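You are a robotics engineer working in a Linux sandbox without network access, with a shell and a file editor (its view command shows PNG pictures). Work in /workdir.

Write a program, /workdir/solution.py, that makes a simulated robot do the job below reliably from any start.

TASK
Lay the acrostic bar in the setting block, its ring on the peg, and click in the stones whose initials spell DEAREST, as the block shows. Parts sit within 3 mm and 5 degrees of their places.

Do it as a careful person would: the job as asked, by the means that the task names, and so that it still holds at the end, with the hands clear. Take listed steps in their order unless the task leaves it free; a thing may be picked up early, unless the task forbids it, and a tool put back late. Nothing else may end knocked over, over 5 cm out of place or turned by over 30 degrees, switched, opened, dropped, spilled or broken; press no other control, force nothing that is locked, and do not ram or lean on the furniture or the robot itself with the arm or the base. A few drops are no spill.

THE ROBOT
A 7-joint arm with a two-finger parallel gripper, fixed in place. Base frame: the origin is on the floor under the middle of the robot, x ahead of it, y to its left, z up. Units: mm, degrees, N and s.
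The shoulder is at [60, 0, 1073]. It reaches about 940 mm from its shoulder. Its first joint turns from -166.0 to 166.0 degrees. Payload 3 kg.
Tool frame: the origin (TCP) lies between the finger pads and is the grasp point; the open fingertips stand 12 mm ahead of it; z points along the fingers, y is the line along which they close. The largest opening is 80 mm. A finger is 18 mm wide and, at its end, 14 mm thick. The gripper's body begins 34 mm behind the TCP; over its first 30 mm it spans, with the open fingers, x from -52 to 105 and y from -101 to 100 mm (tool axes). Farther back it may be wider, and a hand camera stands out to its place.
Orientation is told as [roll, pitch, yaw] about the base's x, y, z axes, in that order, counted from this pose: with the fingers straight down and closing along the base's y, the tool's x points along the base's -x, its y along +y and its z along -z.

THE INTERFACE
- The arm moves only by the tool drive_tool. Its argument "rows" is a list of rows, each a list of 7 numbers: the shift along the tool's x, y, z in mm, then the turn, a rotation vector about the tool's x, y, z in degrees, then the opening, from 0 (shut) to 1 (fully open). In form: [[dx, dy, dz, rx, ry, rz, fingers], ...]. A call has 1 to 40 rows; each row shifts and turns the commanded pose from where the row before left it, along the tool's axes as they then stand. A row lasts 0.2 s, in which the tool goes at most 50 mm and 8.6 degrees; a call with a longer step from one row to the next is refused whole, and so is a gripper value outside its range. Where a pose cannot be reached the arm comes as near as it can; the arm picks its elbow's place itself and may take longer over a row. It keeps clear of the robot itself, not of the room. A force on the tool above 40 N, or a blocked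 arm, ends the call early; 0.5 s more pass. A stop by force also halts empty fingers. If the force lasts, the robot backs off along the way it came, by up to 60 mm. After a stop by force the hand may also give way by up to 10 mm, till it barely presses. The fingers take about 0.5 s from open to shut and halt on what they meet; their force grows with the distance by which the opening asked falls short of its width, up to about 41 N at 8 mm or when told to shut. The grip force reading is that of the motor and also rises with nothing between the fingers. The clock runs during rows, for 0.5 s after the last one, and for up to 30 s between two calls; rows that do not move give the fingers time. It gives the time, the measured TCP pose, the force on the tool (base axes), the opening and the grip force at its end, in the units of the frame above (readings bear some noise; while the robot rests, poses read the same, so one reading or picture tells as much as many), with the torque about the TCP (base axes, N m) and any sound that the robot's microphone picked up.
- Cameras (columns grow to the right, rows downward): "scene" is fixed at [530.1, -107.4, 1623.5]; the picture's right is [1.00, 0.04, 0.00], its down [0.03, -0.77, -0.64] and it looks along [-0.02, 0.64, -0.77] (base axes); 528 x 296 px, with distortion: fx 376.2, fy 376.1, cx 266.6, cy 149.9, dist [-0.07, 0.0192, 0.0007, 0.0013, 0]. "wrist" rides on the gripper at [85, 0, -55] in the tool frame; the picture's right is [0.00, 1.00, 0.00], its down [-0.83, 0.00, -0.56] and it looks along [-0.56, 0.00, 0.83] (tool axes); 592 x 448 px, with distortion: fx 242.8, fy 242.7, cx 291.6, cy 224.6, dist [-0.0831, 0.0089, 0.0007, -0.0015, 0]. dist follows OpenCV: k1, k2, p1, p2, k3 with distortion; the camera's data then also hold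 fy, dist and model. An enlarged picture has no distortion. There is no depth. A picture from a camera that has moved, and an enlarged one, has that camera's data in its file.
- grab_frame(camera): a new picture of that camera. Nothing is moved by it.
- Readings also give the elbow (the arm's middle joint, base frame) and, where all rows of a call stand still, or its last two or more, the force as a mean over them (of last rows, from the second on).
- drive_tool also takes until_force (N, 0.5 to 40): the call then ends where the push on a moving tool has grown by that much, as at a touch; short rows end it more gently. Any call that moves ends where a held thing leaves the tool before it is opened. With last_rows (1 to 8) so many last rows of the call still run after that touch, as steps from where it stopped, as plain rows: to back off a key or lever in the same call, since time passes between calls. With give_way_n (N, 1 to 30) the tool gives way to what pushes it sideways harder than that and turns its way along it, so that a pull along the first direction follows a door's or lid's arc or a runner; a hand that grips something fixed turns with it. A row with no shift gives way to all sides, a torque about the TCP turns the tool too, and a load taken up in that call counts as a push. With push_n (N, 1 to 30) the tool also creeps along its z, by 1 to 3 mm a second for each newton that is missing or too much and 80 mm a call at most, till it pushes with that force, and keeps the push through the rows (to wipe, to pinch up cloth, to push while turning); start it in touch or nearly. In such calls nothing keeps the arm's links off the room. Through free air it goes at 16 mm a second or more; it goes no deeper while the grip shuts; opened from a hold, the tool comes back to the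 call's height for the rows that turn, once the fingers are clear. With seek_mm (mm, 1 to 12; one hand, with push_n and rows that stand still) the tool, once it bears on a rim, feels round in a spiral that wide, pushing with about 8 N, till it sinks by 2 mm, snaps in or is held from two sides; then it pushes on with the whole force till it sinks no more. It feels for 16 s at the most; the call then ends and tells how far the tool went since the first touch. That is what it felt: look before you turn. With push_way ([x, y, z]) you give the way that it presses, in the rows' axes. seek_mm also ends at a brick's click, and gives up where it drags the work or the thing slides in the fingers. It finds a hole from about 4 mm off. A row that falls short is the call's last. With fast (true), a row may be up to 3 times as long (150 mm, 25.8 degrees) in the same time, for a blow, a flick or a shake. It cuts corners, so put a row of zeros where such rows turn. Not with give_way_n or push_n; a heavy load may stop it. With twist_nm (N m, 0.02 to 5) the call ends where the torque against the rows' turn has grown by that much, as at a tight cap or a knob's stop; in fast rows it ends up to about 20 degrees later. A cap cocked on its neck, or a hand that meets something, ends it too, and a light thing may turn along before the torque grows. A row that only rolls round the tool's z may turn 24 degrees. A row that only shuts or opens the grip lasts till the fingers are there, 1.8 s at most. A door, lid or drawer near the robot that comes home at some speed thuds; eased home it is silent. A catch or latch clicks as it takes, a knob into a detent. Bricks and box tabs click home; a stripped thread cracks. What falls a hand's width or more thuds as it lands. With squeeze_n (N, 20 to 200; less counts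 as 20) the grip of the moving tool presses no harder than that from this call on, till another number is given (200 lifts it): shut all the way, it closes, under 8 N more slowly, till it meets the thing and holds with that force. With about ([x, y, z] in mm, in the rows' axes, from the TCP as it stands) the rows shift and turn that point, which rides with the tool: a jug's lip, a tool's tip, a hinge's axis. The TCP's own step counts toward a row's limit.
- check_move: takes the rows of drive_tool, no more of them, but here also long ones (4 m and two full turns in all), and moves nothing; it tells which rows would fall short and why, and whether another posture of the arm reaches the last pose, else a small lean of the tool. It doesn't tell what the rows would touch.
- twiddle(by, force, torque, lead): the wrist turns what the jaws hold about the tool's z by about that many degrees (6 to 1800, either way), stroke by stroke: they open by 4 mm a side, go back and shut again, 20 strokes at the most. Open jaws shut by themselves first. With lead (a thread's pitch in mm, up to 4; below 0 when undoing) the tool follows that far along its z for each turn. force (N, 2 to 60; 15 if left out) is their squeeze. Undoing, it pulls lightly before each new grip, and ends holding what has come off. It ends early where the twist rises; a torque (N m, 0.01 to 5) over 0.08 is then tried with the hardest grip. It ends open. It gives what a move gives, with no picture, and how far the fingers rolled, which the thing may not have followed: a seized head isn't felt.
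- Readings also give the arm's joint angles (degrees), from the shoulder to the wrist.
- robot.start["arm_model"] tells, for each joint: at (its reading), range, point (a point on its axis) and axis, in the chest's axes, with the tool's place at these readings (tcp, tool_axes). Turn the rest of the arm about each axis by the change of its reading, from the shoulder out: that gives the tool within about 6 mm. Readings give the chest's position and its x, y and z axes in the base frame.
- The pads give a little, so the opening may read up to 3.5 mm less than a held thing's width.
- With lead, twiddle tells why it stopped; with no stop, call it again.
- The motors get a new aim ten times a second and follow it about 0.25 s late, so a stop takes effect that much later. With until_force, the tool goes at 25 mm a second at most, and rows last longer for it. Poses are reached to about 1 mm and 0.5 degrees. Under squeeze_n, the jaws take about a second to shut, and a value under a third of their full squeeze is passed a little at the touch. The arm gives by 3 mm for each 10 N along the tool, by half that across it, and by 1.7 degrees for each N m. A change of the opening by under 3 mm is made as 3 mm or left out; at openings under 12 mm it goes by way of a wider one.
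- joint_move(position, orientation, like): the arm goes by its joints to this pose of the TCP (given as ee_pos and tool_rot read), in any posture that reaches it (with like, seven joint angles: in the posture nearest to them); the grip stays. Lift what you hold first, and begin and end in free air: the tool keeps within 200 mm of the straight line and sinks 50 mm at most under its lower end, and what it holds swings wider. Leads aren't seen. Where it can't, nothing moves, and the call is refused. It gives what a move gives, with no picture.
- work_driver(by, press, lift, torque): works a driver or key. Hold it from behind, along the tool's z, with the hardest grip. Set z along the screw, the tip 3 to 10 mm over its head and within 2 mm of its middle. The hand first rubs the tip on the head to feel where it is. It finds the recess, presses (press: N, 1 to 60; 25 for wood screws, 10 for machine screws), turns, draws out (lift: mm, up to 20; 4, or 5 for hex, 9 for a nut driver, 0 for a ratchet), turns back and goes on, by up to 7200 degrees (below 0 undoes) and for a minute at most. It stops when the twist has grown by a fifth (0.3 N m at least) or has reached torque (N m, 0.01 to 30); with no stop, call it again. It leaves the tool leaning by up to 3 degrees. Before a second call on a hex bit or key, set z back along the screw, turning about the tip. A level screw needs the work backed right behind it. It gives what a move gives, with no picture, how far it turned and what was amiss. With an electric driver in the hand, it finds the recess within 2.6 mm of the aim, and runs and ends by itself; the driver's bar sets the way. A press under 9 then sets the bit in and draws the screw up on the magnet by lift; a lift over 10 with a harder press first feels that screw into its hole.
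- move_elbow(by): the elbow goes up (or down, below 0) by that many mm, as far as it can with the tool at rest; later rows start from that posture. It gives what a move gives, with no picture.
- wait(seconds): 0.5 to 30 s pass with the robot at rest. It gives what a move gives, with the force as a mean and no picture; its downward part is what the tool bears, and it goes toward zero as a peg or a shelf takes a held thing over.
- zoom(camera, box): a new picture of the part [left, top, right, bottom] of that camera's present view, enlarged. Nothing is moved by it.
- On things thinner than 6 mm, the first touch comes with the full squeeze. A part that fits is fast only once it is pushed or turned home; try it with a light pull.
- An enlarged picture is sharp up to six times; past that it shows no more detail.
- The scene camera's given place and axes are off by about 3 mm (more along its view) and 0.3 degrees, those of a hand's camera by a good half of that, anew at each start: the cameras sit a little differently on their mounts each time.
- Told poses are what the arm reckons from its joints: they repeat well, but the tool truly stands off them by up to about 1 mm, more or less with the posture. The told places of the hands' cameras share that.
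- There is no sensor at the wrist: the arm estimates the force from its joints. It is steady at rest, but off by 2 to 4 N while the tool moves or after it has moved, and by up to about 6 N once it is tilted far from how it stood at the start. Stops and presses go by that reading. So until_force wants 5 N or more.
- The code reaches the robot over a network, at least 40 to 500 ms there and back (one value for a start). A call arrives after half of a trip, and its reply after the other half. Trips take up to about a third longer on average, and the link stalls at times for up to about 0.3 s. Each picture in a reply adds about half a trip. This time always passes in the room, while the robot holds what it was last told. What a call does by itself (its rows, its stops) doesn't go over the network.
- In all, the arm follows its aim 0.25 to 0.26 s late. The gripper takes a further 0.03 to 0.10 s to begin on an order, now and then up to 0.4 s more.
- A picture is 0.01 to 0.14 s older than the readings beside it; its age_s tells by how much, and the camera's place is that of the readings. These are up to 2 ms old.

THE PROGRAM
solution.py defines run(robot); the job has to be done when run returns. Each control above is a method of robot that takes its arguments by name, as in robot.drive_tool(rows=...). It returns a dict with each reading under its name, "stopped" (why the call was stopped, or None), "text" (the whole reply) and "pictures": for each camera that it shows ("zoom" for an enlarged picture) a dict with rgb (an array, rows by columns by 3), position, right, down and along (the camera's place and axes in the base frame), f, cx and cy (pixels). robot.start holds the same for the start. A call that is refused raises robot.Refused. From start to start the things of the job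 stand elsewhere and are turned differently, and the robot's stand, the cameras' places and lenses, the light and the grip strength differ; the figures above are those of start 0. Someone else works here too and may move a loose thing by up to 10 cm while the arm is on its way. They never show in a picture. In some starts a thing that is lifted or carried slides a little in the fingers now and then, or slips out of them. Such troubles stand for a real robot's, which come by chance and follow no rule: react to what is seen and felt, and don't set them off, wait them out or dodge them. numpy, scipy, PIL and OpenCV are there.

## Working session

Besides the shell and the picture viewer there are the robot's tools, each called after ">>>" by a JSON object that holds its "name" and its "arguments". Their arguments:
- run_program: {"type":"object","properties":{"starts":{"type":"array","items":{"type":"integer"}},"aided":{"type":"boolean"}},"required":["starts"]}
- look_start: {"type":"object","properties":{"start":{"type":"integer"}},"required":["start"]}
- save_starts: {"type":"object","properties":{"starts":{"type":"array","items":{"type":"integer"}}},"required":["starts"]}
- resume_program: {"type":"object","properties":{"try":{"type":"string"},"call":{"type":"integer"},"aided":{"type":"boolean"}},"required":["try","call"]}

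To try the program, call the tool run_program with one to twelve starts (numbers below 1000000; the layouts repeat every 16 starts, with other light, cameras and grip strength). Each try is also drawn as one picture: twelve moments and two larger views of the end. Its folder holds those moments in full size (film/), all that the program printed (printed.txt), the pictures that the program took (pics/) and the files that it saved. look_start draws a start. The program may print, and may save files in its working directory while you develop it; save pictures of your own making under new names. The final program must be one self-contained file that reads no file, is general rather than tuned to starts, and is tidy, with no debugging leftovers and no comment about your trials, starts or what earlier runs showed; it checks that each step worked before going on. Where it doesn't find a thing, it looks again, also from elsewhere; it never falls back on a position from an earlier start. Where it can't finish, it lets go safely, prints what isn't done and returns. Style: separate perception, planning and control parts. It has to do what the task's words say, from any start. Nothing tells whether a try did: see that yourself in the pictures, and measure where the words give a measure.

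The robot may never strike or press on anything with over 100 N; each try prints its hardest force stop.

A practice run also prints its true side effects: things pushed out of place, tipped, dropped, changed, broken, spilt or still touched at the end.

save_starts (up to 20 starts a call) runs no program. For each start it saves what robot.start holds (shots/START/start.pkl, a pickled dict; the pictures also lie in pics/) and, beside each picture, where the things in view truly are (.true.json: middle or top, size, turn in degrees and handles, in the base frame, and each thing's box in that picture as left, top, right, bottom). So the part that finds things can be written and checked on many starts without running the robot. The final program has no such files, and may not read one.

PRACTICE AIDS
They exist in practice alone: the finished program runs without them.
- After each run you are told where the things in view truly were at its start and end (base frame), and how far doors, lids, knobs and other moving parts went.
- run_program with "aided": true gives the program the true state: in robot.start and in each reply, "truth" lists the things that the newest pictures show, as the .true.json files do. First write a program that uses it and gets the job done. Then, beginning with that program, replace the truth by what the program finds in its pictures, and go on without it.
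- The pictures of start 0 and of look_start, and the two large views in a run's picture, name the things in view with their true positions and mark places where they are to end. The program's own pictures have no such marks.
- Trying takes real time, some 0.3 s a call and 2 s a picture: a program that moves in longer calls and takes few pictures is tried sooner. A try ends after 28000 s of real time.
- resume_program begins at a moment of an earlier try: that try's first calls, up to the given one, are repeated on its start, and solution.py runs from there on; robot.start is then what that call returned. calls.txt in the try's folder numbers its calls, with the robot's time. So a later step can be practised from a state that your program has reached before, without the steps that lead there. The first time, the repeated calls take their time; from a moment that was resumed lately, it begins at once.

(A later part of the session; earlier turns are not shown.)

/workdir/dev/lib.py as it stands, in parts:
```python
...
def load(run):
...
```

```bash
cd /workdir/dev; ls -la; wc -l p*.py; cat p0_head.py p1_models.py
```

```text
total 108
drwxr-xr-x 2 agent agent 4096 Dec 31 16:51 .
drwxr-xr-x 9 agent agent 4096 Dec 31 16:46 ..
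-rw-r--r-- 1 agent agent  574 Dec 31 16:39 a1.py
-rw-r--r-- 1 agent agent 3603 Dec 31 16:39 a2.py
-rw-r--r-- 1 agent agent  990 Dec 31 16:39 a3.py
-rw-r--r-- 1 agent agent 1293 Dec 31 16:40 a4.py
-rw-r--r-- 1 agent agent 2154 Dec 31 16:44 a5.py
-rw-r--r-- 1 agent agent  512 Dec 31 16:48 a6.py
-rw-r--r-- 1 agent agent  652 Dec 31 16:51 a7.py
-rw-r--r-- 1 agent agent 1547 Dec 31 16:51 a8.py
-rw-r--r-- 1 agent agent 3405 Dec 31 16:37 base.py
-rwxr-xr-x 1 agent agent   93 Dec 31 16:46 build.sh
-rw-r--r-- 1 agent agent 1468 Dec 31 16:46 devtail.py
-rw-r--r-- 1 agent agent 1581 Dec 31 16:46 e1.py
-rw-r--r-- 1 agent agent  885 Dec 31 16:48 lib.py
-rw-r--r-- 1 agent agent  673 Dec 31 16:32 mont.py
-rw-r--r-- 1 agent agent 2765 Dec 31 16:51 p0_head.py
-rw-r--r-- 1 agent agent 5673 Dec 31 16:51 p1_models.py
-rw-r--r-- 1 agent agent 9396 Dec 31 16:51 p2_view.py
-rw-r--r-- 1 agent agent 3414 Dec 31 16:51 p3_block.py
-rw-r--r-- 1 agent agent 7997 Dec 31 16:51 p4_things.py
-rw-r--r-- 1 agent agent 3101 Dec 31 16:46 p5_arm0.py
-rw-r--r-- 1 agent agent 1882 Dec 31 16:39 util.py
  103 p0_head.py
  143 p1_models.py
  191 p2_view.py
   85 p3_block.py
  177 p4_things.py
   62 p5_arm0.py
  761 total
"""Lay the acrostic bar in the setting block and click in the stones D-E-A-R-E-S-T.

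The file has four parts: geometry and part models, perception, planning, control.
Lengths are in mm, angles in degrees, forces in N; the frame is the robot's base.
"""
import itertools
import math
from dataclasses import dataclass, field
from functools import cached_property

import cv2
import numpy as np
from scipy.optimize import least_squares
from scipy.spatial.transform import Rotation

# ======================================================================
# Geometry
# ======================================================================

UP = np.array([0.0, 0.0, 1.0])
FINGERS_DOWN = np.diag([-1.0, 1.0, -1.0])


def unit(v):
    return v / np.maximum(np.linalg.norm(v, axis=-1, keepdims=True), 1e-9)


def turn(axis, angle):
    """Matrix of a turn about 'x', 'y' or 'z'."""
    c, s = math.cos(math.radians(angle)), math.sin(math.radians(angle))
    return np.array({"x": [[1, 0, 0], [0, c, -s], [0, s, c]],
                     "y": [[c, 0, s], [0, 1, 0], [-s, 0, c]],
                     "z": [[c, -s, 0], [s, c, 0], [0, 0, 1]]}[axis], float)


def spin(vector):
    """Matrix of a rotation vector."""
    return Rotation.from_rotvec(vector, degrees=True).as_matrix()


def wrap(angle):
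    return (angle + 180.0) % 360.0 - 180.0


def bearing(v):
    return math.degrees(math.atan2(v[1], v[0]))


def angle_between(a, b):
    return math.degrees(math.acos(np.clip(unit(a) @ unit(b), -1.0, 1.0)))


def axes_along(z):
    """Some right-handed axes whose third one is z."""
    z = unit(np.asarray(z, float))
    x = unit(np.cross(np.eye(3)[np.argmin(abs(z))], z))
    return np.stack([x, np.cross(z, x), z], 1)


@dataclass
class Pose:
    """A rigid frame: origin p, and axes as the columns of R."""
    p: np.ndarray
    R: np.ndarray

    def __call__(self, points):
        return np.asarray(points, float) @ self.R.T + self.p

    def __matmul__(self, other):
        return Pose(self(other.p), self.R @ other.R)

    def local(self, points):
        return (np.asarray(points, float) - self.p) @ self.R

    def inverse(self):
        return Pose(-self.p @ self.R, self.R.T)

    def shifted(self, offset):
        return Pose(self.p + offset, self.R)

    def nudged(self, step):
        """Shifted and turned by six numbers given in its own axes."""
        return self @ Pose(np.asarray(step[:3], float), spin(step[3:6]))

    @property
    def axis(self):
        return self.R[:, 2]

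    @property
    def yaw(self):
        return bearing(self.R[:, 0])

    @property
    def lean(self):
        return angle_between(self.axis, UP)


def level_pose(p, yaw):
    return Pose(np.array(p, float), turn("z", yaw))


IDENTITY = level_pose((0, 0, 0), 0)


# ======================================================================
# Part models
# ======================================================================

WORD = ("diamond", "emerald", "amethyst", "ruby", "emerald", "sapphire", "topaz")
PITCH = 23.0
ROW = np.array([(PITCH * (i - 3), 0.0, 0.0) for i in range(len(WORD))])

# Stone: origin in the middle of the cup, z from the pin to the gem.
STONE_PROFILE = np.array([(-9.0, 1.9), (-7.8, 2.85), (-4.0, 2.85), (-3.99, 7.2), (-3.5, 7.5),
                          (3.3, 7.5), (3.99, 6.9), (4.0, 6.6), (6.2, 5.6), (8.0, 3.6)])


def circle(centre, radius, count):
    """Points and tangents of a level circle."""
    a = (np.arange(count) + 0.5) * 2 * np.pi / count
    out = np.stack([np.cos(a), np.sin(a), 0 * a], 1)
    return centre + radius * out, np.cross(UP, out)


def segment(a, b, count):
    """Points and tangents of a straight edge."""
    a, b = np.array(a, float), np.array(b, float)
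    t = (np.arange(count)[:, None] + 0.5) / count
    return a + t * (b - a), np.tile(unit(b - a), (count, 1))


def joined(edges):
    return tuple(np.concatenate(part) for part in zip(*edges))


def in_sight_on_stone(points, eye):
    """Which points of a stone are not hidden by the stone itself."""
    path = points[:, None] + np.linspace(0.7, 18, 30)[:, None] * unit(eye - points)[:, None]
    radius = np.interp(path[..., 2], *STONE_PROFILE.T, left=0, right=0)
    return ~(np.hypot(path[..., 0], path[..., 1]) < radius - 0.12).any(1)


def stone_edges(eye):
    """The rims and the outline of a stone that show from eye (stone frame)."""
    edges = [circle(UP * STONE_PROFILE[i, 0], STONE_PROFILE[i, 1], n)
             for i, n in ((0, 16), (3, 44), (5, 44), (7, 44), (8, 16), (9, 20))]
    toward = math.atan2(eye[1], eye[0])
    for i, count in ((0, 1), (1, 4), (4, 7), (7, 2), (8, 2)):
        (z0, r0), (z1, r1) = STONE_PROFILE[i:i + 2]
        cosine = (r0 + (eye[2] - z0) * (r1 - r0) / (z1 - z0)) / max(np.hypot(*eye[:2]), 1e-6)
        if abs(cosine) < 1:
            for a in toward + math.acos(cosine) * np.array([1, -1]):
                out = np.array([math.cos(a), math.sin(a), 0])
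                edges.append(segment(r0 * out + z0 * UP, r1 * out + z1 * UP, count))
    points, tangents = joined(edges)
    seen = in_sight_on_stone(points, eye)
    return points[seen], tangents[seen]


def stone_surface(eye, heights):
    """Points on a stone's side at these heights that face eye (stone frame)."""
    points, normals = [], []
    for z in heights:
        below, radius, above = np.interp(z + np.array([-0.1, 0, 0.1]), *STONE_PROFILE.T)
        ring, tangents = circle(z * UP, radius, 20)
        points.append(ring)
        normals.append(unit(np.cross(tangents, UP) + UP * (below - above) / 0.2))
    points, normals = np.concatenate(points), np.concatenate(normals)
    points = points[(normals * unit(eye - points)).sum(1) > 0.3]
    return points[in_sight_on_stone(points, eye)]


def stone_metal(eye):
    """Points of a stone's golden cup and pin that show from eye."""
    if eye[2] < -0.3 * np.linalg.norm(eye):
        ends = np.concatenate([circle(-4 * UP, radius, 16)[0] for radius in (4.0, 6.0)])
    else:
        ends = circle(3.7 * UP, 7.1, 20)[0]
    return np.concatenate([stone_surface(eye, (-6.0, -2.5, 0.0, 2.5)), ends[in_sight_on_stone(ends, eye)]])


def stone_gem(eye):
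    """Points of a stone's gem that show from eye."""
    points = stone_surface(eye, (4.8, 5.6, 6.8, 7.5))
    if eye[2] > 0.3 * np.linalg.norm(eye):
        points = np.concatenate([points] + [circle(8 * UP, radius, 12)[0] for radius in (1.2, 2.6)])
    return points


def resting_height(lean):
    """How high the cup's middle is when a stone leans that much on a level top."""
    heights, radii = STONE_PROFILE.T
    return float(np.max(radii * math.sin(math.radians(lean)) - heights * math.cos(math.radians(lean))))


# The leans in which a stone can rest: on its pin, on pin and cup, on its side, on the gem's
# flank, on the gem's top.
RESTING_LEANS = (0.0, 46.0, 90.0, 132.0, 180.0)


# Block: origin at the middle dot of its legend, x from D to T, y toward the bar's bed.
BLOCK_HEIGHT = 18.0
BLOCK_MIDDLE = np.array([-1.0, 19.4, 0.0])
BLOCK_HALF = (106.0, 35.0)
PEG = np.array([-90.0, 31.5, 9.0])
DOT_RADIUS = 4.15


def legend_edges(_eye):
    return joined([circle(dot, DOT_RADIUS, 24) for dot in ROW[1:]])


# Bar: origin on its top at the middle socket, the ring toward -x.
BAR_HALF = (86.0, 12.0)
BAR_THICKNESS = 6.0
RING = np.array([-95.0, 0.0, -2.0])
BAR_ON_BLOCK = level_pose((PEG[0] - RING[0], PEG[1], BAR_THICKNESS), 0)


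def bar_edges(eye, filled=()):
    """The edges of the bar that show from eye (bar frame), without the filled sockets."""
    x, y = BAR_HALF
    edges = [segment((-x, y, 0), (x, y, 0), 50), segment((-x, -y, 0), (x, -y, 0), 50),
             segment((x, -y, 0), (x, y, 0), 10), circle(RING, 3.5, 20)]
    rim, tangents = circle(RING, 9.4, 40)
    edges.append((rim[rim[:, 0] < -x - 3], tangents[rim[:, 0] < -x - 3]))
    edges += [circle(socket, 4.4, 20) for i, socket in enumerate(ROW) if i not in filled]
    return joined(edges)


# The rest on which the bar lies at first.
REST_HALF = (65.0, 12.0)
REST_HEIGHT = 11.0

# Stone stand: origin in the middle of its top, the name strip toward -y.
STAND_HALF = (164.0, 20.0)
STAND_HEIGHT = 10.0
STAND_STRIP = (-18.5, -9.0)


def stand_edges(_eye):
    x, y = STAND_HALF
    return joined([segment((-x, v, 0), (x, v, 0), 30) for v in (*STAND_STRIP, y)]
                  + [segment((u, -y, 0), (u, y, 0), 10) for u in (-x, x)]
                  + [circle((36.0 * i, 5.0, 0), 3.1, 10) for i in range(-4, 5)])
```

```bash
cd /workdir/dev; cat p2_view.py p3_block.py
```

```text
# ======================================================================
# Perception: pictures and edge fitting
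# ======================================================================

EDGE_STEP = 0.03    # a step of this share of the brightness counts as half an edge


class View:
    """One picture with the camera that took it."""

    def __init__(self, picture, mount=IDENTITY):
        self.rgb = np.ascontiguousarray(picture["rgb"], np.uint8)
        axes = np.stack([picture[k] for k in ("right", "down", "along")], 1).astype(float)
        self.told = Pose(np.array(picture["position"], float), axes)
        self.pose = self.told @ mount
        self.focal = np.array([picture["f"], picture.get("fy", picture["f"])], float)
        self.centre = np.array([picture["cx"], picture["cy"]], float)
        self.dist = np.array(picture.get("dist", np.zeros(5)), float)
        self.size = np.array(self.rgb.shape[1::-1])

    def project(self, points, pose=None):
        local = (pose or self.pose).local(points)
        flat = np.clip(local[..., :2] / np.maximum(local[..., 2:], 1e-3), -2.2, 2.2)
        if self.dist.any():
            k1, k2, p1, p2, k3 = self.dist
            x, y = flat[..., 0], flat[..., 1]
            r = x * x + y * y
            gain = 1 + r * (k1 + r * (k2 + r * k3))
            flat = np.stack([x * gain + 2 * p1 * x * y + p2 * (r + 2 * x * x),
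                             y * gain + 2 * p2 * x * y + p1 * (r + 2 * y * y)], -1)
        return flat * self.focal + self.centre

    def rays(self, pixels):
        flat = (np.asarray(pixels, float) - self.centre) / self.focal
        if self.dist.any():
            flat = cv2.undistortPoints(flat.reshape(-1, 1, 2), np.eye(3), self.dist).reshape(flat.shape)
        return unit(np.concatenate([flat, np.ones_like(flat[..., :1])], -1) @ self.pose.R.T)

    def at_height(self, pixels, z):
        rays = self.rays(pixels)
        return self.pose.p + rays * (z - self.pose.p[2]) / rays[..., 2:]

    def scale(self, points):
        """Pixels per mm at these points."""
        return self.focal[0] / np.maximum(self.pose.local(points)[..., 2], 1.0)

    def holds(self, pixels, margin=1.0):
        return ((pixels >= margin) & (pixels <= self.size - 1 - margin)).all(-1)

    def sample(self, pixels, image):
        return cv2.remap(image, pixels.astype(np.float32), None, cv2.INTER_LINEAR,
                         borderMode=cv2.BORDER_REPLICATE)

    @cached_property
    def smooth(self):
        return cv2.GaussianBlur(self.rgb.astype(np.float32), (0, 0), 1.0)

    @cached_property
    def opponent(self):
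        """Brightness and two colour differences, in which edges are sought."""
        return self.smooth @ np.float32([[1 / 3, 1, 0], [1 / 3, -1, 1], [1 / 3, 0, -1]])

    @cached_property
    def features(self):
        """Log brightness, redness and yellowness; the last two without the colour cast."""
        r, g, b = np.moveaxis(np.log(self.smooth + 10.0), -1, 0)
        features = np.stack([(r + g + b) / 3, r - g, g - b], -1)
        usual = np.median(features[::4, ::4, 1:].reshape(-1, 2), axis=0)
        features[..., 1:] -= 0.7 * np.clip(usual, -0.1, 0.2)
        return features

    @cached_property
    def gold(self):
        """Near 1 on gold, near 0 on wood, steel and paper."""
        redness, yellowness = self.features[..., 1], self.features[..., 2]
        return np.clip((yellowness - redness - 0.12) / 0.25, 0, 1) * (redness > -0.2)

    @cached_property
    def edge_maps(self):
        """For each of eight directions, how clearly a sharp edge faces that way."""
        fine, broad = self.opponent, cv2.GaussianBlur(self.opponent, (0, 0), 3.0)
        gx, gy = (cv2.Sobel(fine - broad, cv2.CV_32F, *d) / 4 for d in ((1, 0), (0, 1)))
        along, across = (gx * gx - gy * gy).sum(2), 2 * (gx * gy).sum(2)
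        energy = np.hypot(along, across) + 1e-6
        strength = energy / (energy + (EDGE_STEP * (broad[..., 0] + 25)) ** 2)
        return [strength * np.maximum((along * math.cos(a) + across * math.sin(a)) / energy, 0) ** 2
                for a in np.arange(8) * np.pi / 4]


def edge_pixels(view, points, tangents):
    """Where model edges fall in a picture, with their normals there."""
    pixels = view.project(points)
    along = unit(view.project(points + 0.1 * tangents) - pixels)
    return pixels, along[:, ::-1] * (1, -1)


def find_edges(view, points, tangents, reach):
    """Searches across model edges for the nearest sharp step in the picture.

    Returns the pixels found, the normals searched along, and each step's strength (0 to 1).
    """
    pixels, normals = edge_pixels(view, points, tangents)
    span = max(2.0, reach * float(np.median(view.scale(points))))
    steps = np.arange(-math.ceil(span) - 5, math.ceil(span) + 5.1, 0.5)
    lines = pixels[:, None] + steps[:, None] * normals[:, None]
    sideways = normals[:, None, ::-1] * (1.5, -1.5)
    profile = sum(view.sample(lines + k * sideways, view.opponent) for k in (-1, 0, 1)) / 3
    fine = np.linalg.norm(profile[:, 12:-8] - profile[:, 8:-12], axis=2)
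    broad = np.linalg.norm(profile[:, 20:] - profile[:, :-20], axis=2) / 5
    sharp = np.maximum(fine - broad, 0) / (profile[:, 10:-10, 0] + 25)
    steps = steps[10:-10]
    merit = np.sqrt(sharp) * np.exp(-0.5 * (steps / span) ** 2)
    merit[:, 1:-1] *= (fine[:, 1:-1] >= fine[:, 2:]) & (fine[:, 1:-1] >= fine[:, :-2])
    rows, best = np.arange(len(points)), 1 + merit[:, 1:-1].argmax(1)
    before, peak, after = (fine[rows, best + k] for k in (-1, 0, 1))
    offset = steps[best] + np.clip(0.25 * (after - before) / (2 * peak - before - after + 1e-6), -0.5, 0.5)
    strength = sharp[rows, best] ** 2 * (merit[rows, best] > 0)
    strength = strength / (strength + EDGE_STEP ** 2) * view.holds(pixels, 4)
    return pixels + offset[:, None] * normals, normals, strength


def slide_to_edges(view, edges_from, poses, span, gold_from=None):
    """Slides each guessed pose level, by up to span, to where its edges fit best.

    gold_from(eye) may give model points that should look golden.
    Returns (score, pose) pairs, the best first.
    """
    scale = float(view.scale(poses[0].p))
    stride = max(1, round(0.35 * scale))
    reach = stride * math.ceil(span * scale / stride)
    slack = np.ones((2 * stride - 1, 2 * stride - 1), np.uint8)
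    maps = [cv2.GaussianBlur(cv2.dilate(m, slack), (0, 0), 0.7 * stride) for m in view.edge_maps]
    maps = [np.pad(m, reach) for m in maps + [view.gold]]

    def summed(pixels, layers):
        total = np.zeros((2 * reach // stride + 1,) * 2, np.float32)
        shown = view.holds(pixels)
        for (u, v), layer in zip(np.rint(pixels[shown]).astype(int), layers[shown]):
            total += maps[layer][v:v + 2 * reach + 1:stride, u:u + 2 * reach + 1:stride]
        return total / max(len(pixels), 1)

    results = []
    for pose in poses:
        eye = pose.local(view.pose.p)
        points, tangents = edges_from(eye)
        pixels, normals = edge_pixels(view, pose(points), tangents @ pose.R.T)
        score = summed(pixels, np.rint(np.arctan2(normals[:, 1], normals[:, 0]) * 8 / np.pi).astype(int) % 8)
        if gold_from:
            pixels = view.project(pose(gold_from(eye)))
            score += 0.3 * summed(pixels, np.full(len(pixels), 8))
        v, u = np.unravel_index(score.argmax(), score.shape)
        middle = view.project(pose.p) + stride * np.array([u, v]) - reach
        results.append((float(score.max()), Pose(view.at_height(middle, pose.p[2]), pose.R)))
    return sorted(results, key=lambda result: -result[0])


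def fit_edges(views, edges_from, pose, prior=None, reaches=(1.5, 1.0, 0.6, 0.4, 0.4)):
    """Moves a model till its edges lie on those in the pictures.

    edges_from(eye) gives the model's edges as seen from eye; prior(pose) gives further
    residuals in mm. Returns the pose and the share of the edges that the pictures bear out.
    """
    support = 0.0
    for reach in reaches:
        matches = []
        for view in views:
            points, tangents = edges_from(pose.local(view.pose.p))
            placed = pose(points)
            matches.append((view, points, view.scale(placed), view.holds(view.project(placed), 4),
                            *find_edges(view, placed, tangents @ pose.R.T, reach)))

        def misfit(trial):
            return np.concatenate([((view.project(trial(points)) - found) * normals).sum(1) / scale
                                   for view, points, scale, _, found, normals, _ in matches]
                                  + [prior(trial) if prior else []])

        strength = np.concatenate([m[-1] for m in matches])
        error = misfit(pose)
        slope = np.stack([(misfit(pose.nudged(d)) - error) / 0.01 for d in 0.01 * np.eye(6)], 1)
        step, weight, count = np.zeros(6), np.ones(len(error)), len(strength)
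        for _ in range(6):
            left = (error + slope @ step)[:count]
            weight[:count] = strength / (1 + (left / (0.4 * reach)) ** 2) ** 2
            normal = slope.T @ (slope * weight[:, None]) + np.diag([0.02] * 3 + [0.002] * 3)
            step = -np.linalg.solve(normal, slope.T @ (error * weight))
        pose = pose.nudged(step)
        shown = sum(m[3].sum() for m in matches)
        support = float((strength * np.exp(-(left / 0.3) ** 2)).sum() / max(shown, 0.3 * count))
    return pose, support


# ======================================================================
# Perception: colours, the setting block, the hand camera's mount
# ======================================================================

# Direction of each colour in the plane of redness and yellowness.
HUES = {"ruby": -8.0, "coral": 30.0, "topaz": 78.0, "emerald": 155.0, "sapphire": -112.0, "amethyst": -56.0}


def hue_and_chroma(features):
    redness, yellowness = features[..., 1], features[..., 2]
    return np.degrees(np.arctan2(yellowness, redness)), np.hypot(redness, yellowness)


def blobs(mask, least_area):
    """Centres and areas of the connected parts of a mask."""
    _, _, stats, centres = cv2.connectedComponentsWithStats(mask.astype(np.uint8))
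    keep = stats[1:, cv2.CC_STAT_AREA] >= least_area
    return centres[1:][keep], stats[1:, cv2.CC_STAT_AREA][keep]


def find_legend(view):
    """The block's pose from the row of coloured dots on its legend, or None."""
    hue, chroma = hue_and_chroma(view.features)
    below = view.pose.p[2] - 1.0
    spots = {}
    for name in set(WORD[1:]):
        centres, _ = blobs((chroma > 0.4) & (abs(wrap(hue - HUES[name])) < 24), 6)
        if not len(centres):
            return None
        centres = centres[view.rays(centres)[:, 2] < -0.2]
        spots[name] = view.at_height(centres, below)[:, :2] - view.pose.p[:2]
    if min(map(len, spots.values())) == 0:
        return None
    best, least = None, 1.5
    for first, second in itertools.permutations(spots["emerald"], 2):
        depth = 3 * PITCH / np.linalg.norm(second - first)
        if not 60 < depth < 1500:
            continue
        row = []
        for i, name in enumerate(WORD[1:]):
            gaps = np.linalg.norm(spots[name] - (first + (second - first) * i / 3), axis=1)
            row.append(spots[name][gaps.argmin()])
        row = np.array(row)
        slope, middle = np.polyfit(ROW[1:, 0], row, 1)
        depth = 1 / np.linalg.norm(slope)
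        error = np.linalg.norm(row - middle - ROW[1:, :1] * slope, axis=1).max() * depth
        if error < least:
            least, best = error, level_pose(view.pose.p + depth * np.append(middle, -1), bearing(slope))
    return best


def stays_level(weight):
    return lambda pose: weight * pose.axis[:2]


def sight_legend(view):
    """Pixels of the legend's dots in a close view, to a fraction of a pixel, or None."""
    block = find_legend(view)
    if block is None:
        return None
    block, support = fit_edges([view], legend_edges, block, stays_level(30.0), (1.0, 0.6, 0.4, 0.4))
    return (block, view.project(block(ROW[1:]))) if support > 0.5 else None


def calibrate(sightings):
    """The hand camera's true mount and the block's pose, from sightings of the legend.

    Returns them with the remaining misfit in mm.
    """
    _, guess, _ = sightings[0]

    def unpack(x):
        return IDENTITY.nudged(x[:6]), level_pose(guess.p + x[6:9], guess.yaw + x[9])

    def misfit(x):
        mount, block = unpack(x)
        dots = block(ROW[1:])
        errors = [(view.project(dots, view.told @ mount) - pixels) / view.scale(dots)[:, None]
                  for view, _, pixels in sightings]
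        return np.concatenate([np.ravel(errors), 0.15 * x[:3], 1.5 * x[3:6]])

    fit = least_squares(misfit, np.zeros(10), loss="soft_l1", f_scale=0.5)
    return *unpack(fit.x), float(np.sqrt(np.mean(fit.fun[:-6] ** 2)))
```

```bash
cd /workdir/dev; cat p4_things.py
```

```text
# ======================================================================
# Perception: the bar, the stand and the stones
# ======================================================================

def inside(pose, half, points, margin=0.0):
    """Which points lie over a rectangle."""
    return (abs(pose.local(points)[..., :2]) <= np.add(half, margin)).all(-1)


def top_view(views, layer_of, middle, z, ignore=()):
    """Lays the pictures onto a level plane, in cells of 2 mm.

    Returns the mean of layer_of(view) and the cells' places; ignore holds rectangles to blank.
    """
    steps = np.arange(-500.0, 500.0, 2.0)
    x, y = np.meshgrid(middle[0] + steps, middle[1] + steps)
    cells = np.stack([x, y, np.full_like(x, z)], -1)
    total, count = np.zeros(x.shape, np.float32), np.zeros(x.shape, np.float32)
    for view in views:
        pixels = view.project(cells)
        shown = view.holds(pixels)
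        total += shown * view.sample(pixels, layer_of(view))
        count += shown
    for pose, half in ignore:
        total[inside(pose, half, cells, 6.0)] = 0
    return total / np.maximum(count, 1), cells


def best_match(layer, cells, pattern, radius, yaws):
    """Where and at which yaw pattern(x, y) agrees best with a top view: (agreement, pose)."""
    steps = np.arange(-radius, radius + 1, 2.0)
    offsets = np.stack(np.meshgrid(steps, steps), -1)
    best = (-np.inf, None)
    for yaw in yaws:
        kernel = pattern(*np.moveaxis(offsets @ turn("z", yaw)[:2, :2], -1, 0)).astype(np.float32)
        score = cv2.filter2D(layer, -1, kernel, borderType=cv2.BORDER_CONSTANT)
        if score.max() > best[0]:
            best = float(score.max()), level_pose(cells.reshape(-1, 3)[score.argmax()], yaw)
    return best


def contrast(light, dark):
    return light / light.sum() - dark / dark.sum()


def spot_bar(views, block):
    """The rough middle and direction of the golden bar, or None."""
    def pattern(x, y):
        return contrast((abs(x) < 92) & (abs(y) < 12),
                        (abs(x) < 112) & (abs(y) < 24) & ((abs(x) > 98) | (abs(y) > 14)))

    layer, cells = top_view(views, lambda view: view.gold, block.p, block.p[2] - 2)
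    score, pose = best_match(layer, cells, pattern, 116, np.arange(0, 180, 3.0))
    return pose if score > 0.25 else None


def find_bar(view, rough, heights):
    """The bar's pose in a close view, given its rough place: (pose, support)."""
    guesses = [level_pose((*rough.p[:2], z), rough.yaw + flip + swing).nudged((9.0, 0, 0, 0, 0, 0))
               for z in heights for flip in (0, 180) for swing in (-3, -1.5, 0, 1.5, 3)]
    slid = slide_to_edges(view, bar_edges, guesses, 14.0)
    return max((fit_edges([view], bar_edges, pose, stays_level(8.0), (2.5, 1.5, 1.0, 0.6, 0.4, 0.4))
                for _, pose in slid[:4]), key=lambda fit: fit[1])


def find_stand(views, block, bar):
    """The pose of the dark stone stand with its light name strip, or None."""
    def pattern(x, y):
        along = abs(x) < STAND_HALF[0]
        strip = along & (y > STAND_STRIP[0]) & (y < STAND_STRIP[1])
        wood = along & (y > STAND_STRIP[1] + 1) & (y < STAND_HALF[1])
        ends = (abs(x) > STAND_HALF[0] + 2) & (abs(x) < STAND_HALF[0] + 14) & (abs(y) < STAND_HALF[1])
        return contrast(strip, wood) + 0.3 * contrast(ends, wood)

    def brightness(view):
        return np.clip(view.features[..., 0] - np.median(view.features[..., 0]), -0.8, 0.2)

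    z = block.p[2] - BLOCK_HEIGHT + STAND_HEIGHT
    known = [(block.nudged((*BLOCK_MIDDLE, 0, 0, 0)), BLOCK_HALF), (bar, (105.0, 12.0))]
    layer, cells = top_view(views, brightness, block.p, z, known)
    score, pose = best_match(layer, cells, pattern, 182, np.arange(0, 360, 2.0))
    if score < 0.35:
        return None
    pose, _ = fit_edges(views, stand_edges, pose, lambda p: np.append(200 * p.axis[:2], 10 * (p.p[2] - z)),
                        (4.0, 3.0, 2.0, 1.5, 1.0))
    return level_pose(pose.p, pose.yaw)


def gem_by_colour(features):
    """The kind of gem with these colours, or None if they are not vivid."""
    hue, chroma = hue_and_chroma(np.median(features, axis=0))
    return min(HUES, key=lambda name: abs(wrap(hue - HUES[name]))) if chroma > 0.35 else None


def spot_stones(view, z, outlines):
    """Golden or vivid patches of a stone's size: a list of (place, likely kind or None).

    outlines holds the corner points of things whose colours are to be passed over.
    """
    hue, chroma = hue_and_chroma(view.features)
    gem = (chroma > 0.45) & ((abs(wrap(hue - 60)) > 50) | ((chroma > 0.8) & (hue < 45)))
    mask = (gem | (view.gold > 0.6)).astype(np.uint8)
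    for corners in outlines:
        cv2.fillConvexPoly(mask, cv2.convexHull(np.rint(view.project(corners)).astype(np.int32)), 0)
    mask = cv2.morphologyEx(mask, cv2.MORPH_CLOSE, np.ones((3, 3), np.uint8))
    count, labels = cv2.connectedComponents(mask)
    found = []
    for label in range(1, count):
        part = labels == label
        middle, sides, _ = cv2.minAreaRect(cv2.findNonZero(part.astype(np.uint8)))
        if not view.holds(np.array(middle), 0.4 * max(sides)) or view.rays(middle)[2] > -0.3:
            continue
        place = view.at_height(middle, z)
        scale = view.scale(place)
        if min(sides) > 5.5 * scale and 11 * scale < max(sides) < 40 * scale and part.sum() > 20 * scale ** 2:
            coloured = (part & gem).sum() > 25 * scale ** 2
            found.append((place, gem_by_colour(view.features[part & gem]) if coloured else None))
    return found


def stone_at(p, lean, toward):
    return Pose(np.array(p, float), turn("z", toward) @ turn("y", lean))


def gold_share(views, pose):
    """How golden the pictures are where a stone at this pose has its cup."""
    shares = []
    for view in views:
        points = stone_metal(pose.local(view.pose.p))
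        if len(points):
            shares.append(view.sample(view.project(pose(points))[None], view.gold).mean())
    return float(np.mean(shares)) if shares else 0.0


def gem_kind(views, pose):
    """The kind of the stone at this pose, or None if too little of its gem shows."""
    colours, light = [], []
    for view in views:
        points = stone_gem(pose.local(view.pose.p))
        if len(points):
            colours.extend(view.sample(view.project(pose(points))[None], view.features)[0])
            light.extend([np.median(view.features[..., 0])] * len(points))
    if len(colours) < 20:
        return None
    colours = np.array(colours)
    return gem_by_colour(colours) or ("diamond" if np.median(colours[:, 0] - light) > -0.4 else "jet")


def fit_stone(views, guesses, prior, span):
    """The best of the guessed stone poses, refined: (pose, merit from 0 to 1)."""
    best = None, 0.0
    for _, guess in slide_to_edges(views[-1], stone_edges, guesses, span, stone_metal)[:6]:
        pose, support = fit_edges(views, stone_edges, guess, prior)
        merit = support * (0.5 + 0.5 * gold_share(views, pose))
        if merit > best[1]:
            best = pose, merit
    return best


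def find_stone(views, place, ground, span=9.0):
    """The pose of the stone that lies near place on a top at height ground: (pose, merit)."""
    guesses = [stone_at((*place[:2], ground + resting_height(lean)), lean, toward)
               for lean in RESTING_LEANS for toward in (range(0, 360, 20) if 0 < lean < 180 else (0,))]
    return fit_stone(views, guesses, lambda p: [0.7 * (p.p[2] - ground - resting_height(p.lean))], span)


def find_held_stone(view, tool, expected):
    """The pose, in the tool's frame, of the stone between the fingers: (pose, merit)."""
    def between_pads(pose):
        held = tool.inverse() @ pose
        return np.append(0.4 * (held.p - expected.p), 60 * held.axis[1])

    guesses = [tool @ Pose(expected.p, turn("y", swing) @ expected.R) for swing in range(-60, 61, 10)]
    pose, merit = fit_stone([view], guesses, between_pads, 7.0)
    return (tool.inverse() @ pose if pose else None), merit
```

```bash
cd /workdir/dev; cat p5_arm0.py devtail.py e1.py lib.py mont.py build.sh a8.py; ls /workdir /workdir/runs
```

```text
SHOULDER = np.array([60.0, 0.0, 1073.0])
def tool_axes(heading, tilt, roll=0.0):
    return turn("z", heading) @ turn("y", tilt) @ turn("x", roll) @ FINGERS_DOWN
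def tool_angles(R):
    roll, tilt, heading = Rotation.from_matrix(R @ FINGERS_DOWN).as_euler("xyz", degrees=True)
    return np.array([heading, tilt, roll])
def radial(p): return bearing(p - SHOULDER)
def unwound(pose):
    angles = tool_angles(pose.R)
    middle = radial(pose.p) + 45.0
    angles[0] = middle + wrap(angles[0] - middle)
    return angles
def stretch(pose):
    x, y, z = pose.local(SHOULDER)
    return math.hypot(math.hypot(x, y) - 88.0, z + 207.0)
def glide(a, b, step=45.0, swing=8.0):
    first, last = unwound(a), unwound(b)
    count = max(1, math.ceil(np.linalg.norm(b.p - a.p) / step), math.ceil(abs(last - first).sum() / swing))
    return [Pose(a.p + t * (b.p - a.p), tool_axes(*(first + t * (last - first)))) for t in np.arange(1, count + 1) / count]
class Arm:
    def __init__(self, robot):
        self.robot = robot
        self.opening = min(80.0, robot.start["width"])
        self._read(robot.start)
        self.lens = View(robot.start["pictures"]["wrist"])
        self.camera = self.pose.inverse() @ self.lens.told
        self.mount = IDENTITY
    def _read(self, reply):
        self.reply = reply
        roll, tilt, heading = reply["tool_rot"]
        self.pose = Pose(np.array(reply["ee_pos"], float), tool_axes(heading, tilt, roll))
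        self.width = reply["width"]
    def rows(self, poses):
        rows = []
        for a, b in zip([self.pose] + poses, poses):
            step = a.inverse() @ b
            rows.append([*map(float, step.p), *map(float, Rotation.from_matrix(step.R).as_rotvec(degrees=True)), self.opening / 80.0])
        return rows
    def drive(self, rows, **options):
        for i in range(0, len(rows), 40):
            self._read(self.robot.drive_tool(rows=rows[i:i + 40], **options))
    def move(self, goal, step=45.0, **options):
        self.drive(self.rows(glide(self.pose, goal, step)), **options)
    def grip(self, opening, wait=1, **options):
        self.opening = opening
        self.drive([[0, 0, 0, 0, 0, 0, opening / 80.0]] * wait, **options)
    def zoom(self, points, margin=0.0):
        eye = self.pose @ self.camera @ self.mount
        points = np.reshape(points, (-1, 3))
        pixels = self.lens.project(points, eye)
        pad = margin * self.lens.focal[0] / max(eye.local(points)[:, 2].min(), 30.0)
        box = zoom_box(pixels.min(0) - pad, pixels.max(0) + pad, self.lens.size)
        return View(self.robot.zoom(camera="wrist", box=box)["pictures"]["zoom"], self.mount)
    def view_pose(self, target, distance, heading, tilt, dip=0.0):
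        R = tool_axes(heading, tilt)
        sight = R @ turn("y", -dip) @ self.camera.axis
        return Pose(target - distance * sight - R @ self.camera.p, R)
def zoom_box(low, high, size):
    half = size / 2 * np.clip(((high - low) / size).max(), 1 / 6, 1)
    middle = np.clip((low + high) / 2, half, size - half)
    return [int(round(v)) for v in (*(middle - half), *(middle + half))]

import pickle, builtins, traceback, time
_out = open('out.txt', 'w')
def P(*a):
    builtins.print(*[np.round(x, 2).tolist() if isinstance(x, np.ndarray) else round(x, 2) if isinstance(x, float) else x for x in a], file=_out, flush=True)
class Recorder:
    def __init__(self, robot):
        self._r = robot; self.start = robot.start; self.Refused = robot.Refused; self.n = 0
        self._f = open('calls.pkl', 'wb'); self._put('start', {}, robot.start); self.truth = robot.start.get('truth')
    def _put(self, name, kw, r):
        r = dict(r); r['pictures'] = {k: dict(v, rgb=cv2.imencode('.png', v['rgb'])[1]) for k, v in r.get('pictures', {}).items()}
        pickle.dump((name, kw, r), self._f); self._f.flush()
    def __getattr__(self, name):
        def call(**kw):
            r = getattr(self._r, name)(**kw); self.n += 1; self._put(name, kw, r)
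            if r.get('truth'): self.truth = r['truth']
            if 'ee_pos' in r:
                extra = [l for l in r['text'].split('\n') if not l.startswith(('t:', 'ee_pos', 'tool_rot', 'wrist_force', 'moment', 'width', 'grasp_force', 'joint', 'elbow', 'chest', 'mean force'))]
                P(' #%d' % self.n, len(kw.get('rows', [])), {k: v for k, v in kw.items() if k != 'rows'} or '', r['ee_pos'], r['tool_rot'], 'w', r['width'], r['grasp_force'], 'F', r['wrist_force'], 't', r['t'], extra or '')
            else:
                P(' #%d' % self.n, name)
            return r
        return call
def run(robot):
    robot = Recorder(robot); arm = Arm(robot)
    scene = View(robot.start['pictures']['scene']); W, H = scene.size
    T={t['name']:t for t in robot.start['truth']}
    block=None
    for cx,cy in ((.5,.65),(.35,.65),(.65,.65),(.5,.45)):
        c=scene.size*(cx,cy); v=View(robot.zoom(camera='scene',box=zoom_box(c-scene.size/6,c+scene.size/6,scene.size))['pictures']['zoom'])
        block=find_legend(v); P('scene',cx,cy,None if block is None else (np.round(block.p,1),block.yaw))
        if block is not None: break
    if block is None: return
    out=radial(block.p)
    S=[]
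    for k,(h,t,d,dip) in enumerate(((180,34,260,0),(180,34,150,0),(180,10,150,15),(135,25,170,-15),(90,15,170,0),(30,-8,170,-5),(-45,0,200,10))):
        g=arm.view_pose(block.p,d,out+h,t,dip); P('stretch',stretch(g),g.p)
        if stretch(g)>712 : continue
        arm.move(g)
        v=arm.zoom(block(ROW[1:]),12 if k else 60); s=sight_legend(v)
        P('sight',None if s is None else (np.round(s[0].p,2),round(s[0].yaw,2),round(s[0].lean,1)))
        if s: S.append((v,*s)); block=s[0]
    arm.mount,block,e=calibrate(S); P('mount',arm.mount.p,Rotation.from_matrix(arm.mount.R).as_rotvec(degrees=True),block.p,block.yaw,e)
    for x in (-230,0,230):
      for h,t,y in ((180,20,-60),(0,5,-20)):
        tg=block((x,y,-18)); g=arm.view_pose(tg,300,block.yaw+90+h,t); P('stretch',stretch(g),g.p)
        if stretch(g)>712 : continue
        arm.move(g); arm.zoom(tg,190)
    for i in range(8): arm.drive([[0.15,0,0,0,0,0,1]])
    for i in range(8): arm.drive([[0,0,0,0,0,0,1]])
import pickle,time,glob,os,sys
from mont import mont
for _f in sorted(glob.glob('/workdir/dev/p[0-4]*.py')): exec(open(_f).read())
def load(run):
    d='/workdir/runs/'+run; out=[]
    with open(d+'/calls.pkl','rb') as f:
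        while True:
            try: n,kw,r=pickle.load(f)
            except EOFError: break
            for v in r.get('pictures',{}).values(): v['rgb']=cv2.imdecode(v['rgb'],1)
            out.append((n,kw,r))
    return out
def draw(v,pose,edges,k=2,half=110,centre=None):
    P,T=edges(pose.local(v.pose.p)); uv=v.project(pose(P)); c=(v.project(pose.p) if centre is None else centre).astype(int)
    im=cv2.resize(cv2.getRectSubPix(v.rgb,(2*half+1,2*half+1),(float(c[0]),float(c[1]))),None,fx=k,fy=k,interpolation=cv2.INTER_CUBIC)
    for p in uv: cv2.circle(im,tuple(int(q) for q in np.round((p-c+half+0.5)*k-0.5)),1,(0,255,255),-1)
    return im[:,:,::-1]
import sys,cv2,numpy as np
def mont(ims,cols,out,scale=1.0):
    ims=[cv2.imread(i) if isinstance(i,str) else i for i in ims]
    ims=[cv2.resize(i,None,fx=scale,fy=scale,interpolation=cv2.INTER_AREA if scale<1 else cv2.INTER_CUBIC) if scale!=1 else i for i in ims]
    h=max(i.shape[0] for i in ims); w=max(i.shape[1] for i in ims)
    rows=(len(ims)+cols-1)//cols
    M=np.zeros((rows*h,cols*w,3),np.uint8)
    for k,i in enumerate(ims):
        if i.ndim==2: i=np.dstack([i]*3)
        M[k//cols*h:k//cols*h+i.shape[0],k%cols*w:k%cols*w+i.shape[1]]=i
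    cv2.imwrite(out,M)
if __name__=='__main__':
    mont(sys.argv[4:],int(sys.argv[2]),sys.argv[1],float(sys.argv[3]))
#!/bin/bash
cd /workdir/dev; cat "$@" > ../solution.py; python3 -m py_compile ../solution.py
from lib import *
def corners(pose,lo,hi): return pose(list(itertools.product(*zip(lo,hi))))
for run,ncal in (('006_start1',16),('006_start12',17),('006_start6',16),('006_start7',12)):
    C=load(run); S=[]
    for n,kw,r in C[:ncal]:
        if n=='zoom' and kw['camera']=='wrist':
            v=View(r['pictures']['zoom']); s=sight_legend(v); S.append((v,*s))
    M,B,e=calibrate(S); print(run,np.round(M.p,2),np.round(B(BLOCK_MIDDLE),1),round(B.yaw,2),round(e,2))
    V=[View(r['pictures']['zoom'],M) for n,kw,r in C[ncal:] if n=='zoom']
    T=C[0][2]['truth']
    t=time.time(); bar=spot_bar(V,B); print('bar',bar.p,bar.yaw,time.time()-t)
    t=time.time(); st=find_stand(V,B,bar); print('stand',st.p,st.yaw,time.time()-t)
    outl=[corners(B,(-80,-6,0),(80,6,0)),corners(bar,(-100,-15,-6),(100,15,0))]
    for v in V:
        o=[]
        for p,k in spot_stones(v,B.p[2]-8,outl):
            th=min(T,key=lambda t:np.linalg.norm(t['centre'][:2]-p[:2])); d=np.linalg.norm(th['centre'][:2]-p[:2])
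            o.append(f"{th['name'][:4]}:{str(k)[:4]}:{d:.0f}" if d<10 else f'?{str(k)[:4]}{np.round(B.local(p)[:2])}')
        print('  ',*o)
L=pickle.load(open('../runs/005_start15/log.pkl','rb'))
M=IDENTITY.nudged(pickle.load(open('../tmp/cal100.pkl','rb'))[:6])
for i,(n,r) in enumerate(L[34:41]):
    v=View(r['pictures']['zoom'],M); t=time.time()
    p,m=find_stone([v],np.array([565,387.]) if i<4 else np.array([364,590.]),760.7); print(np.round(p.p,1),round(p.lean),round(bearing(p.axis)),round(m,2),gem_kind([v],p),round(time.time()-t,2))
/workdir:
__pycache__
dev
pics
runs
shots
solution.py
start0
tmp

/workdir/runs:
002_start1
003_start15
005_start15
006_start1
006_start12
006_start6
006_start7
```

```bash
cd /workdir; ls start0/pics pics shots | head -60; ls runs/006_start6 runs/006_start6/pics runs/006_start6/film; python3 - <<'E'
import json
T=json.load(open('shots/0/pics/000_scene.true.json')) if __import__('os').path.exists('shots/0/pics/000_scene.true.json') else None
print(json.dumps(T)[:3000])
E
```

```text
pics:

shots:
0
1
10
1000
1001
1002
1003
1004
1005
1006
1007
11
12
13
14
15
16
17
2
22
28
3
31
38
4
44
47
5
500006
54
6
63
7
8
9
999999

start0/pics:
000_scene.json
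000_scene.png
000_wrist.json
000_wrist.png
runs/006_start6:
calls.pkl
calls.txt
film
film.png
out.txt
pics
printed.txt
solution.py

runs/006_start6/film:
00_0s.png
01_7s.png
02_14s.png
03_20s.png
04_31s.png
05_37s.png
06_49s.png
07_55s.png
08_61s.png
09_66s.png
10_72s.png
11_77s.png

runs/006_start6/pics:
000_scene.json
000_scene.png
000_wrist.json
000_wrist.png
001_zoom.json
001_zoom.png
004_zoom.json
004_zoom.png
006_zoom.json
006_zoom.png
008_zoom.json
008_zoom.png
011_zoom.json
011_zoom.png
013_zoom.json
013_zoom.png
016_zoom.json
016_zoom.png
018_zoom.json
018_zoom.png
021_zoom.json
021_zoom.png
024_zoom.json
024_zoom.png
027_zoom.json
027_zoom.png
030_zoom.json
030_zoom.png
033_zoom.json
033_zoom.png
036_zoom.json
036_zoom.png
{"time_s": 0.0, "things": [{"name": "acrostic bar", "centre": [558.0, 490.0, 774.0], "size": [190.0, 24.0, 6.0], "yaw": -44.0, "tilt": 0, "foot_top_z": [771.0, 777.0], "box": [257, 161, 311, 206]}, {"name": "sapphire stone", "centre": [367.0, 632.0, 769.0], "size": [15.0, 15.0, 17.0], "yaw": 108.0, "tilt": 0, "foot_top_z": [760.0, 777.0], "box": [216, 139, 221, 145]}, {"name": "emerald stone", "centre": [483.0, 613.0, 769.0], "size": [15.0, 15.0, 17.0], "yaw": 119.0, "tilt": 0, "foot_top_z": [760.0, 777.0], "box": [255, 145, 260, 151]}, {"name": "ruby stone", "centre": [695.0, 380.0, 769.0], "size": [15.0, 15.0, 17.0], "yaw": 138.0, "tilt": 0, "foot_top_z": [760.0, 777.0], "box": [331, 216, 337, 222]}, {"name": "topaz stone", "centre": [406.0, 702.0, 769.0], "size": [15.0, 15.0, 17.0], "yaw": 84.0, "tilt": 0, "foot_top_z": [760.0, 777.0], "box": [232, 123, 237, 129]}, {"name": "diamond stone", "centre": [720.0, 296.0, 769.0], "size": [15.0, 15.0, 17.0], "yaw": 155.0, "tilt": 0, "foot_top_z": [760.0, 777.0], "box": [344, 247, 351, 254]}, {"name":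 "emerald stone", "centre": [759.0, 426.0, 769.0], "size": [15.0, 15.0, 17.0], "yaw": 170.0, "tilt": 0, "foot_top_z": [760.0, 777.0], "box": [354, 202, 361, 208]}, {"name": "amethyst stone", "centre": [782.0, 345.0, 769.0], "size": [15.0, 15.0, 17.0], "yaw": 49.0, "tilt": 0, "foot_top_z": [760.0, 777.0], "box": [367, 229, 374, 236]}]}
```

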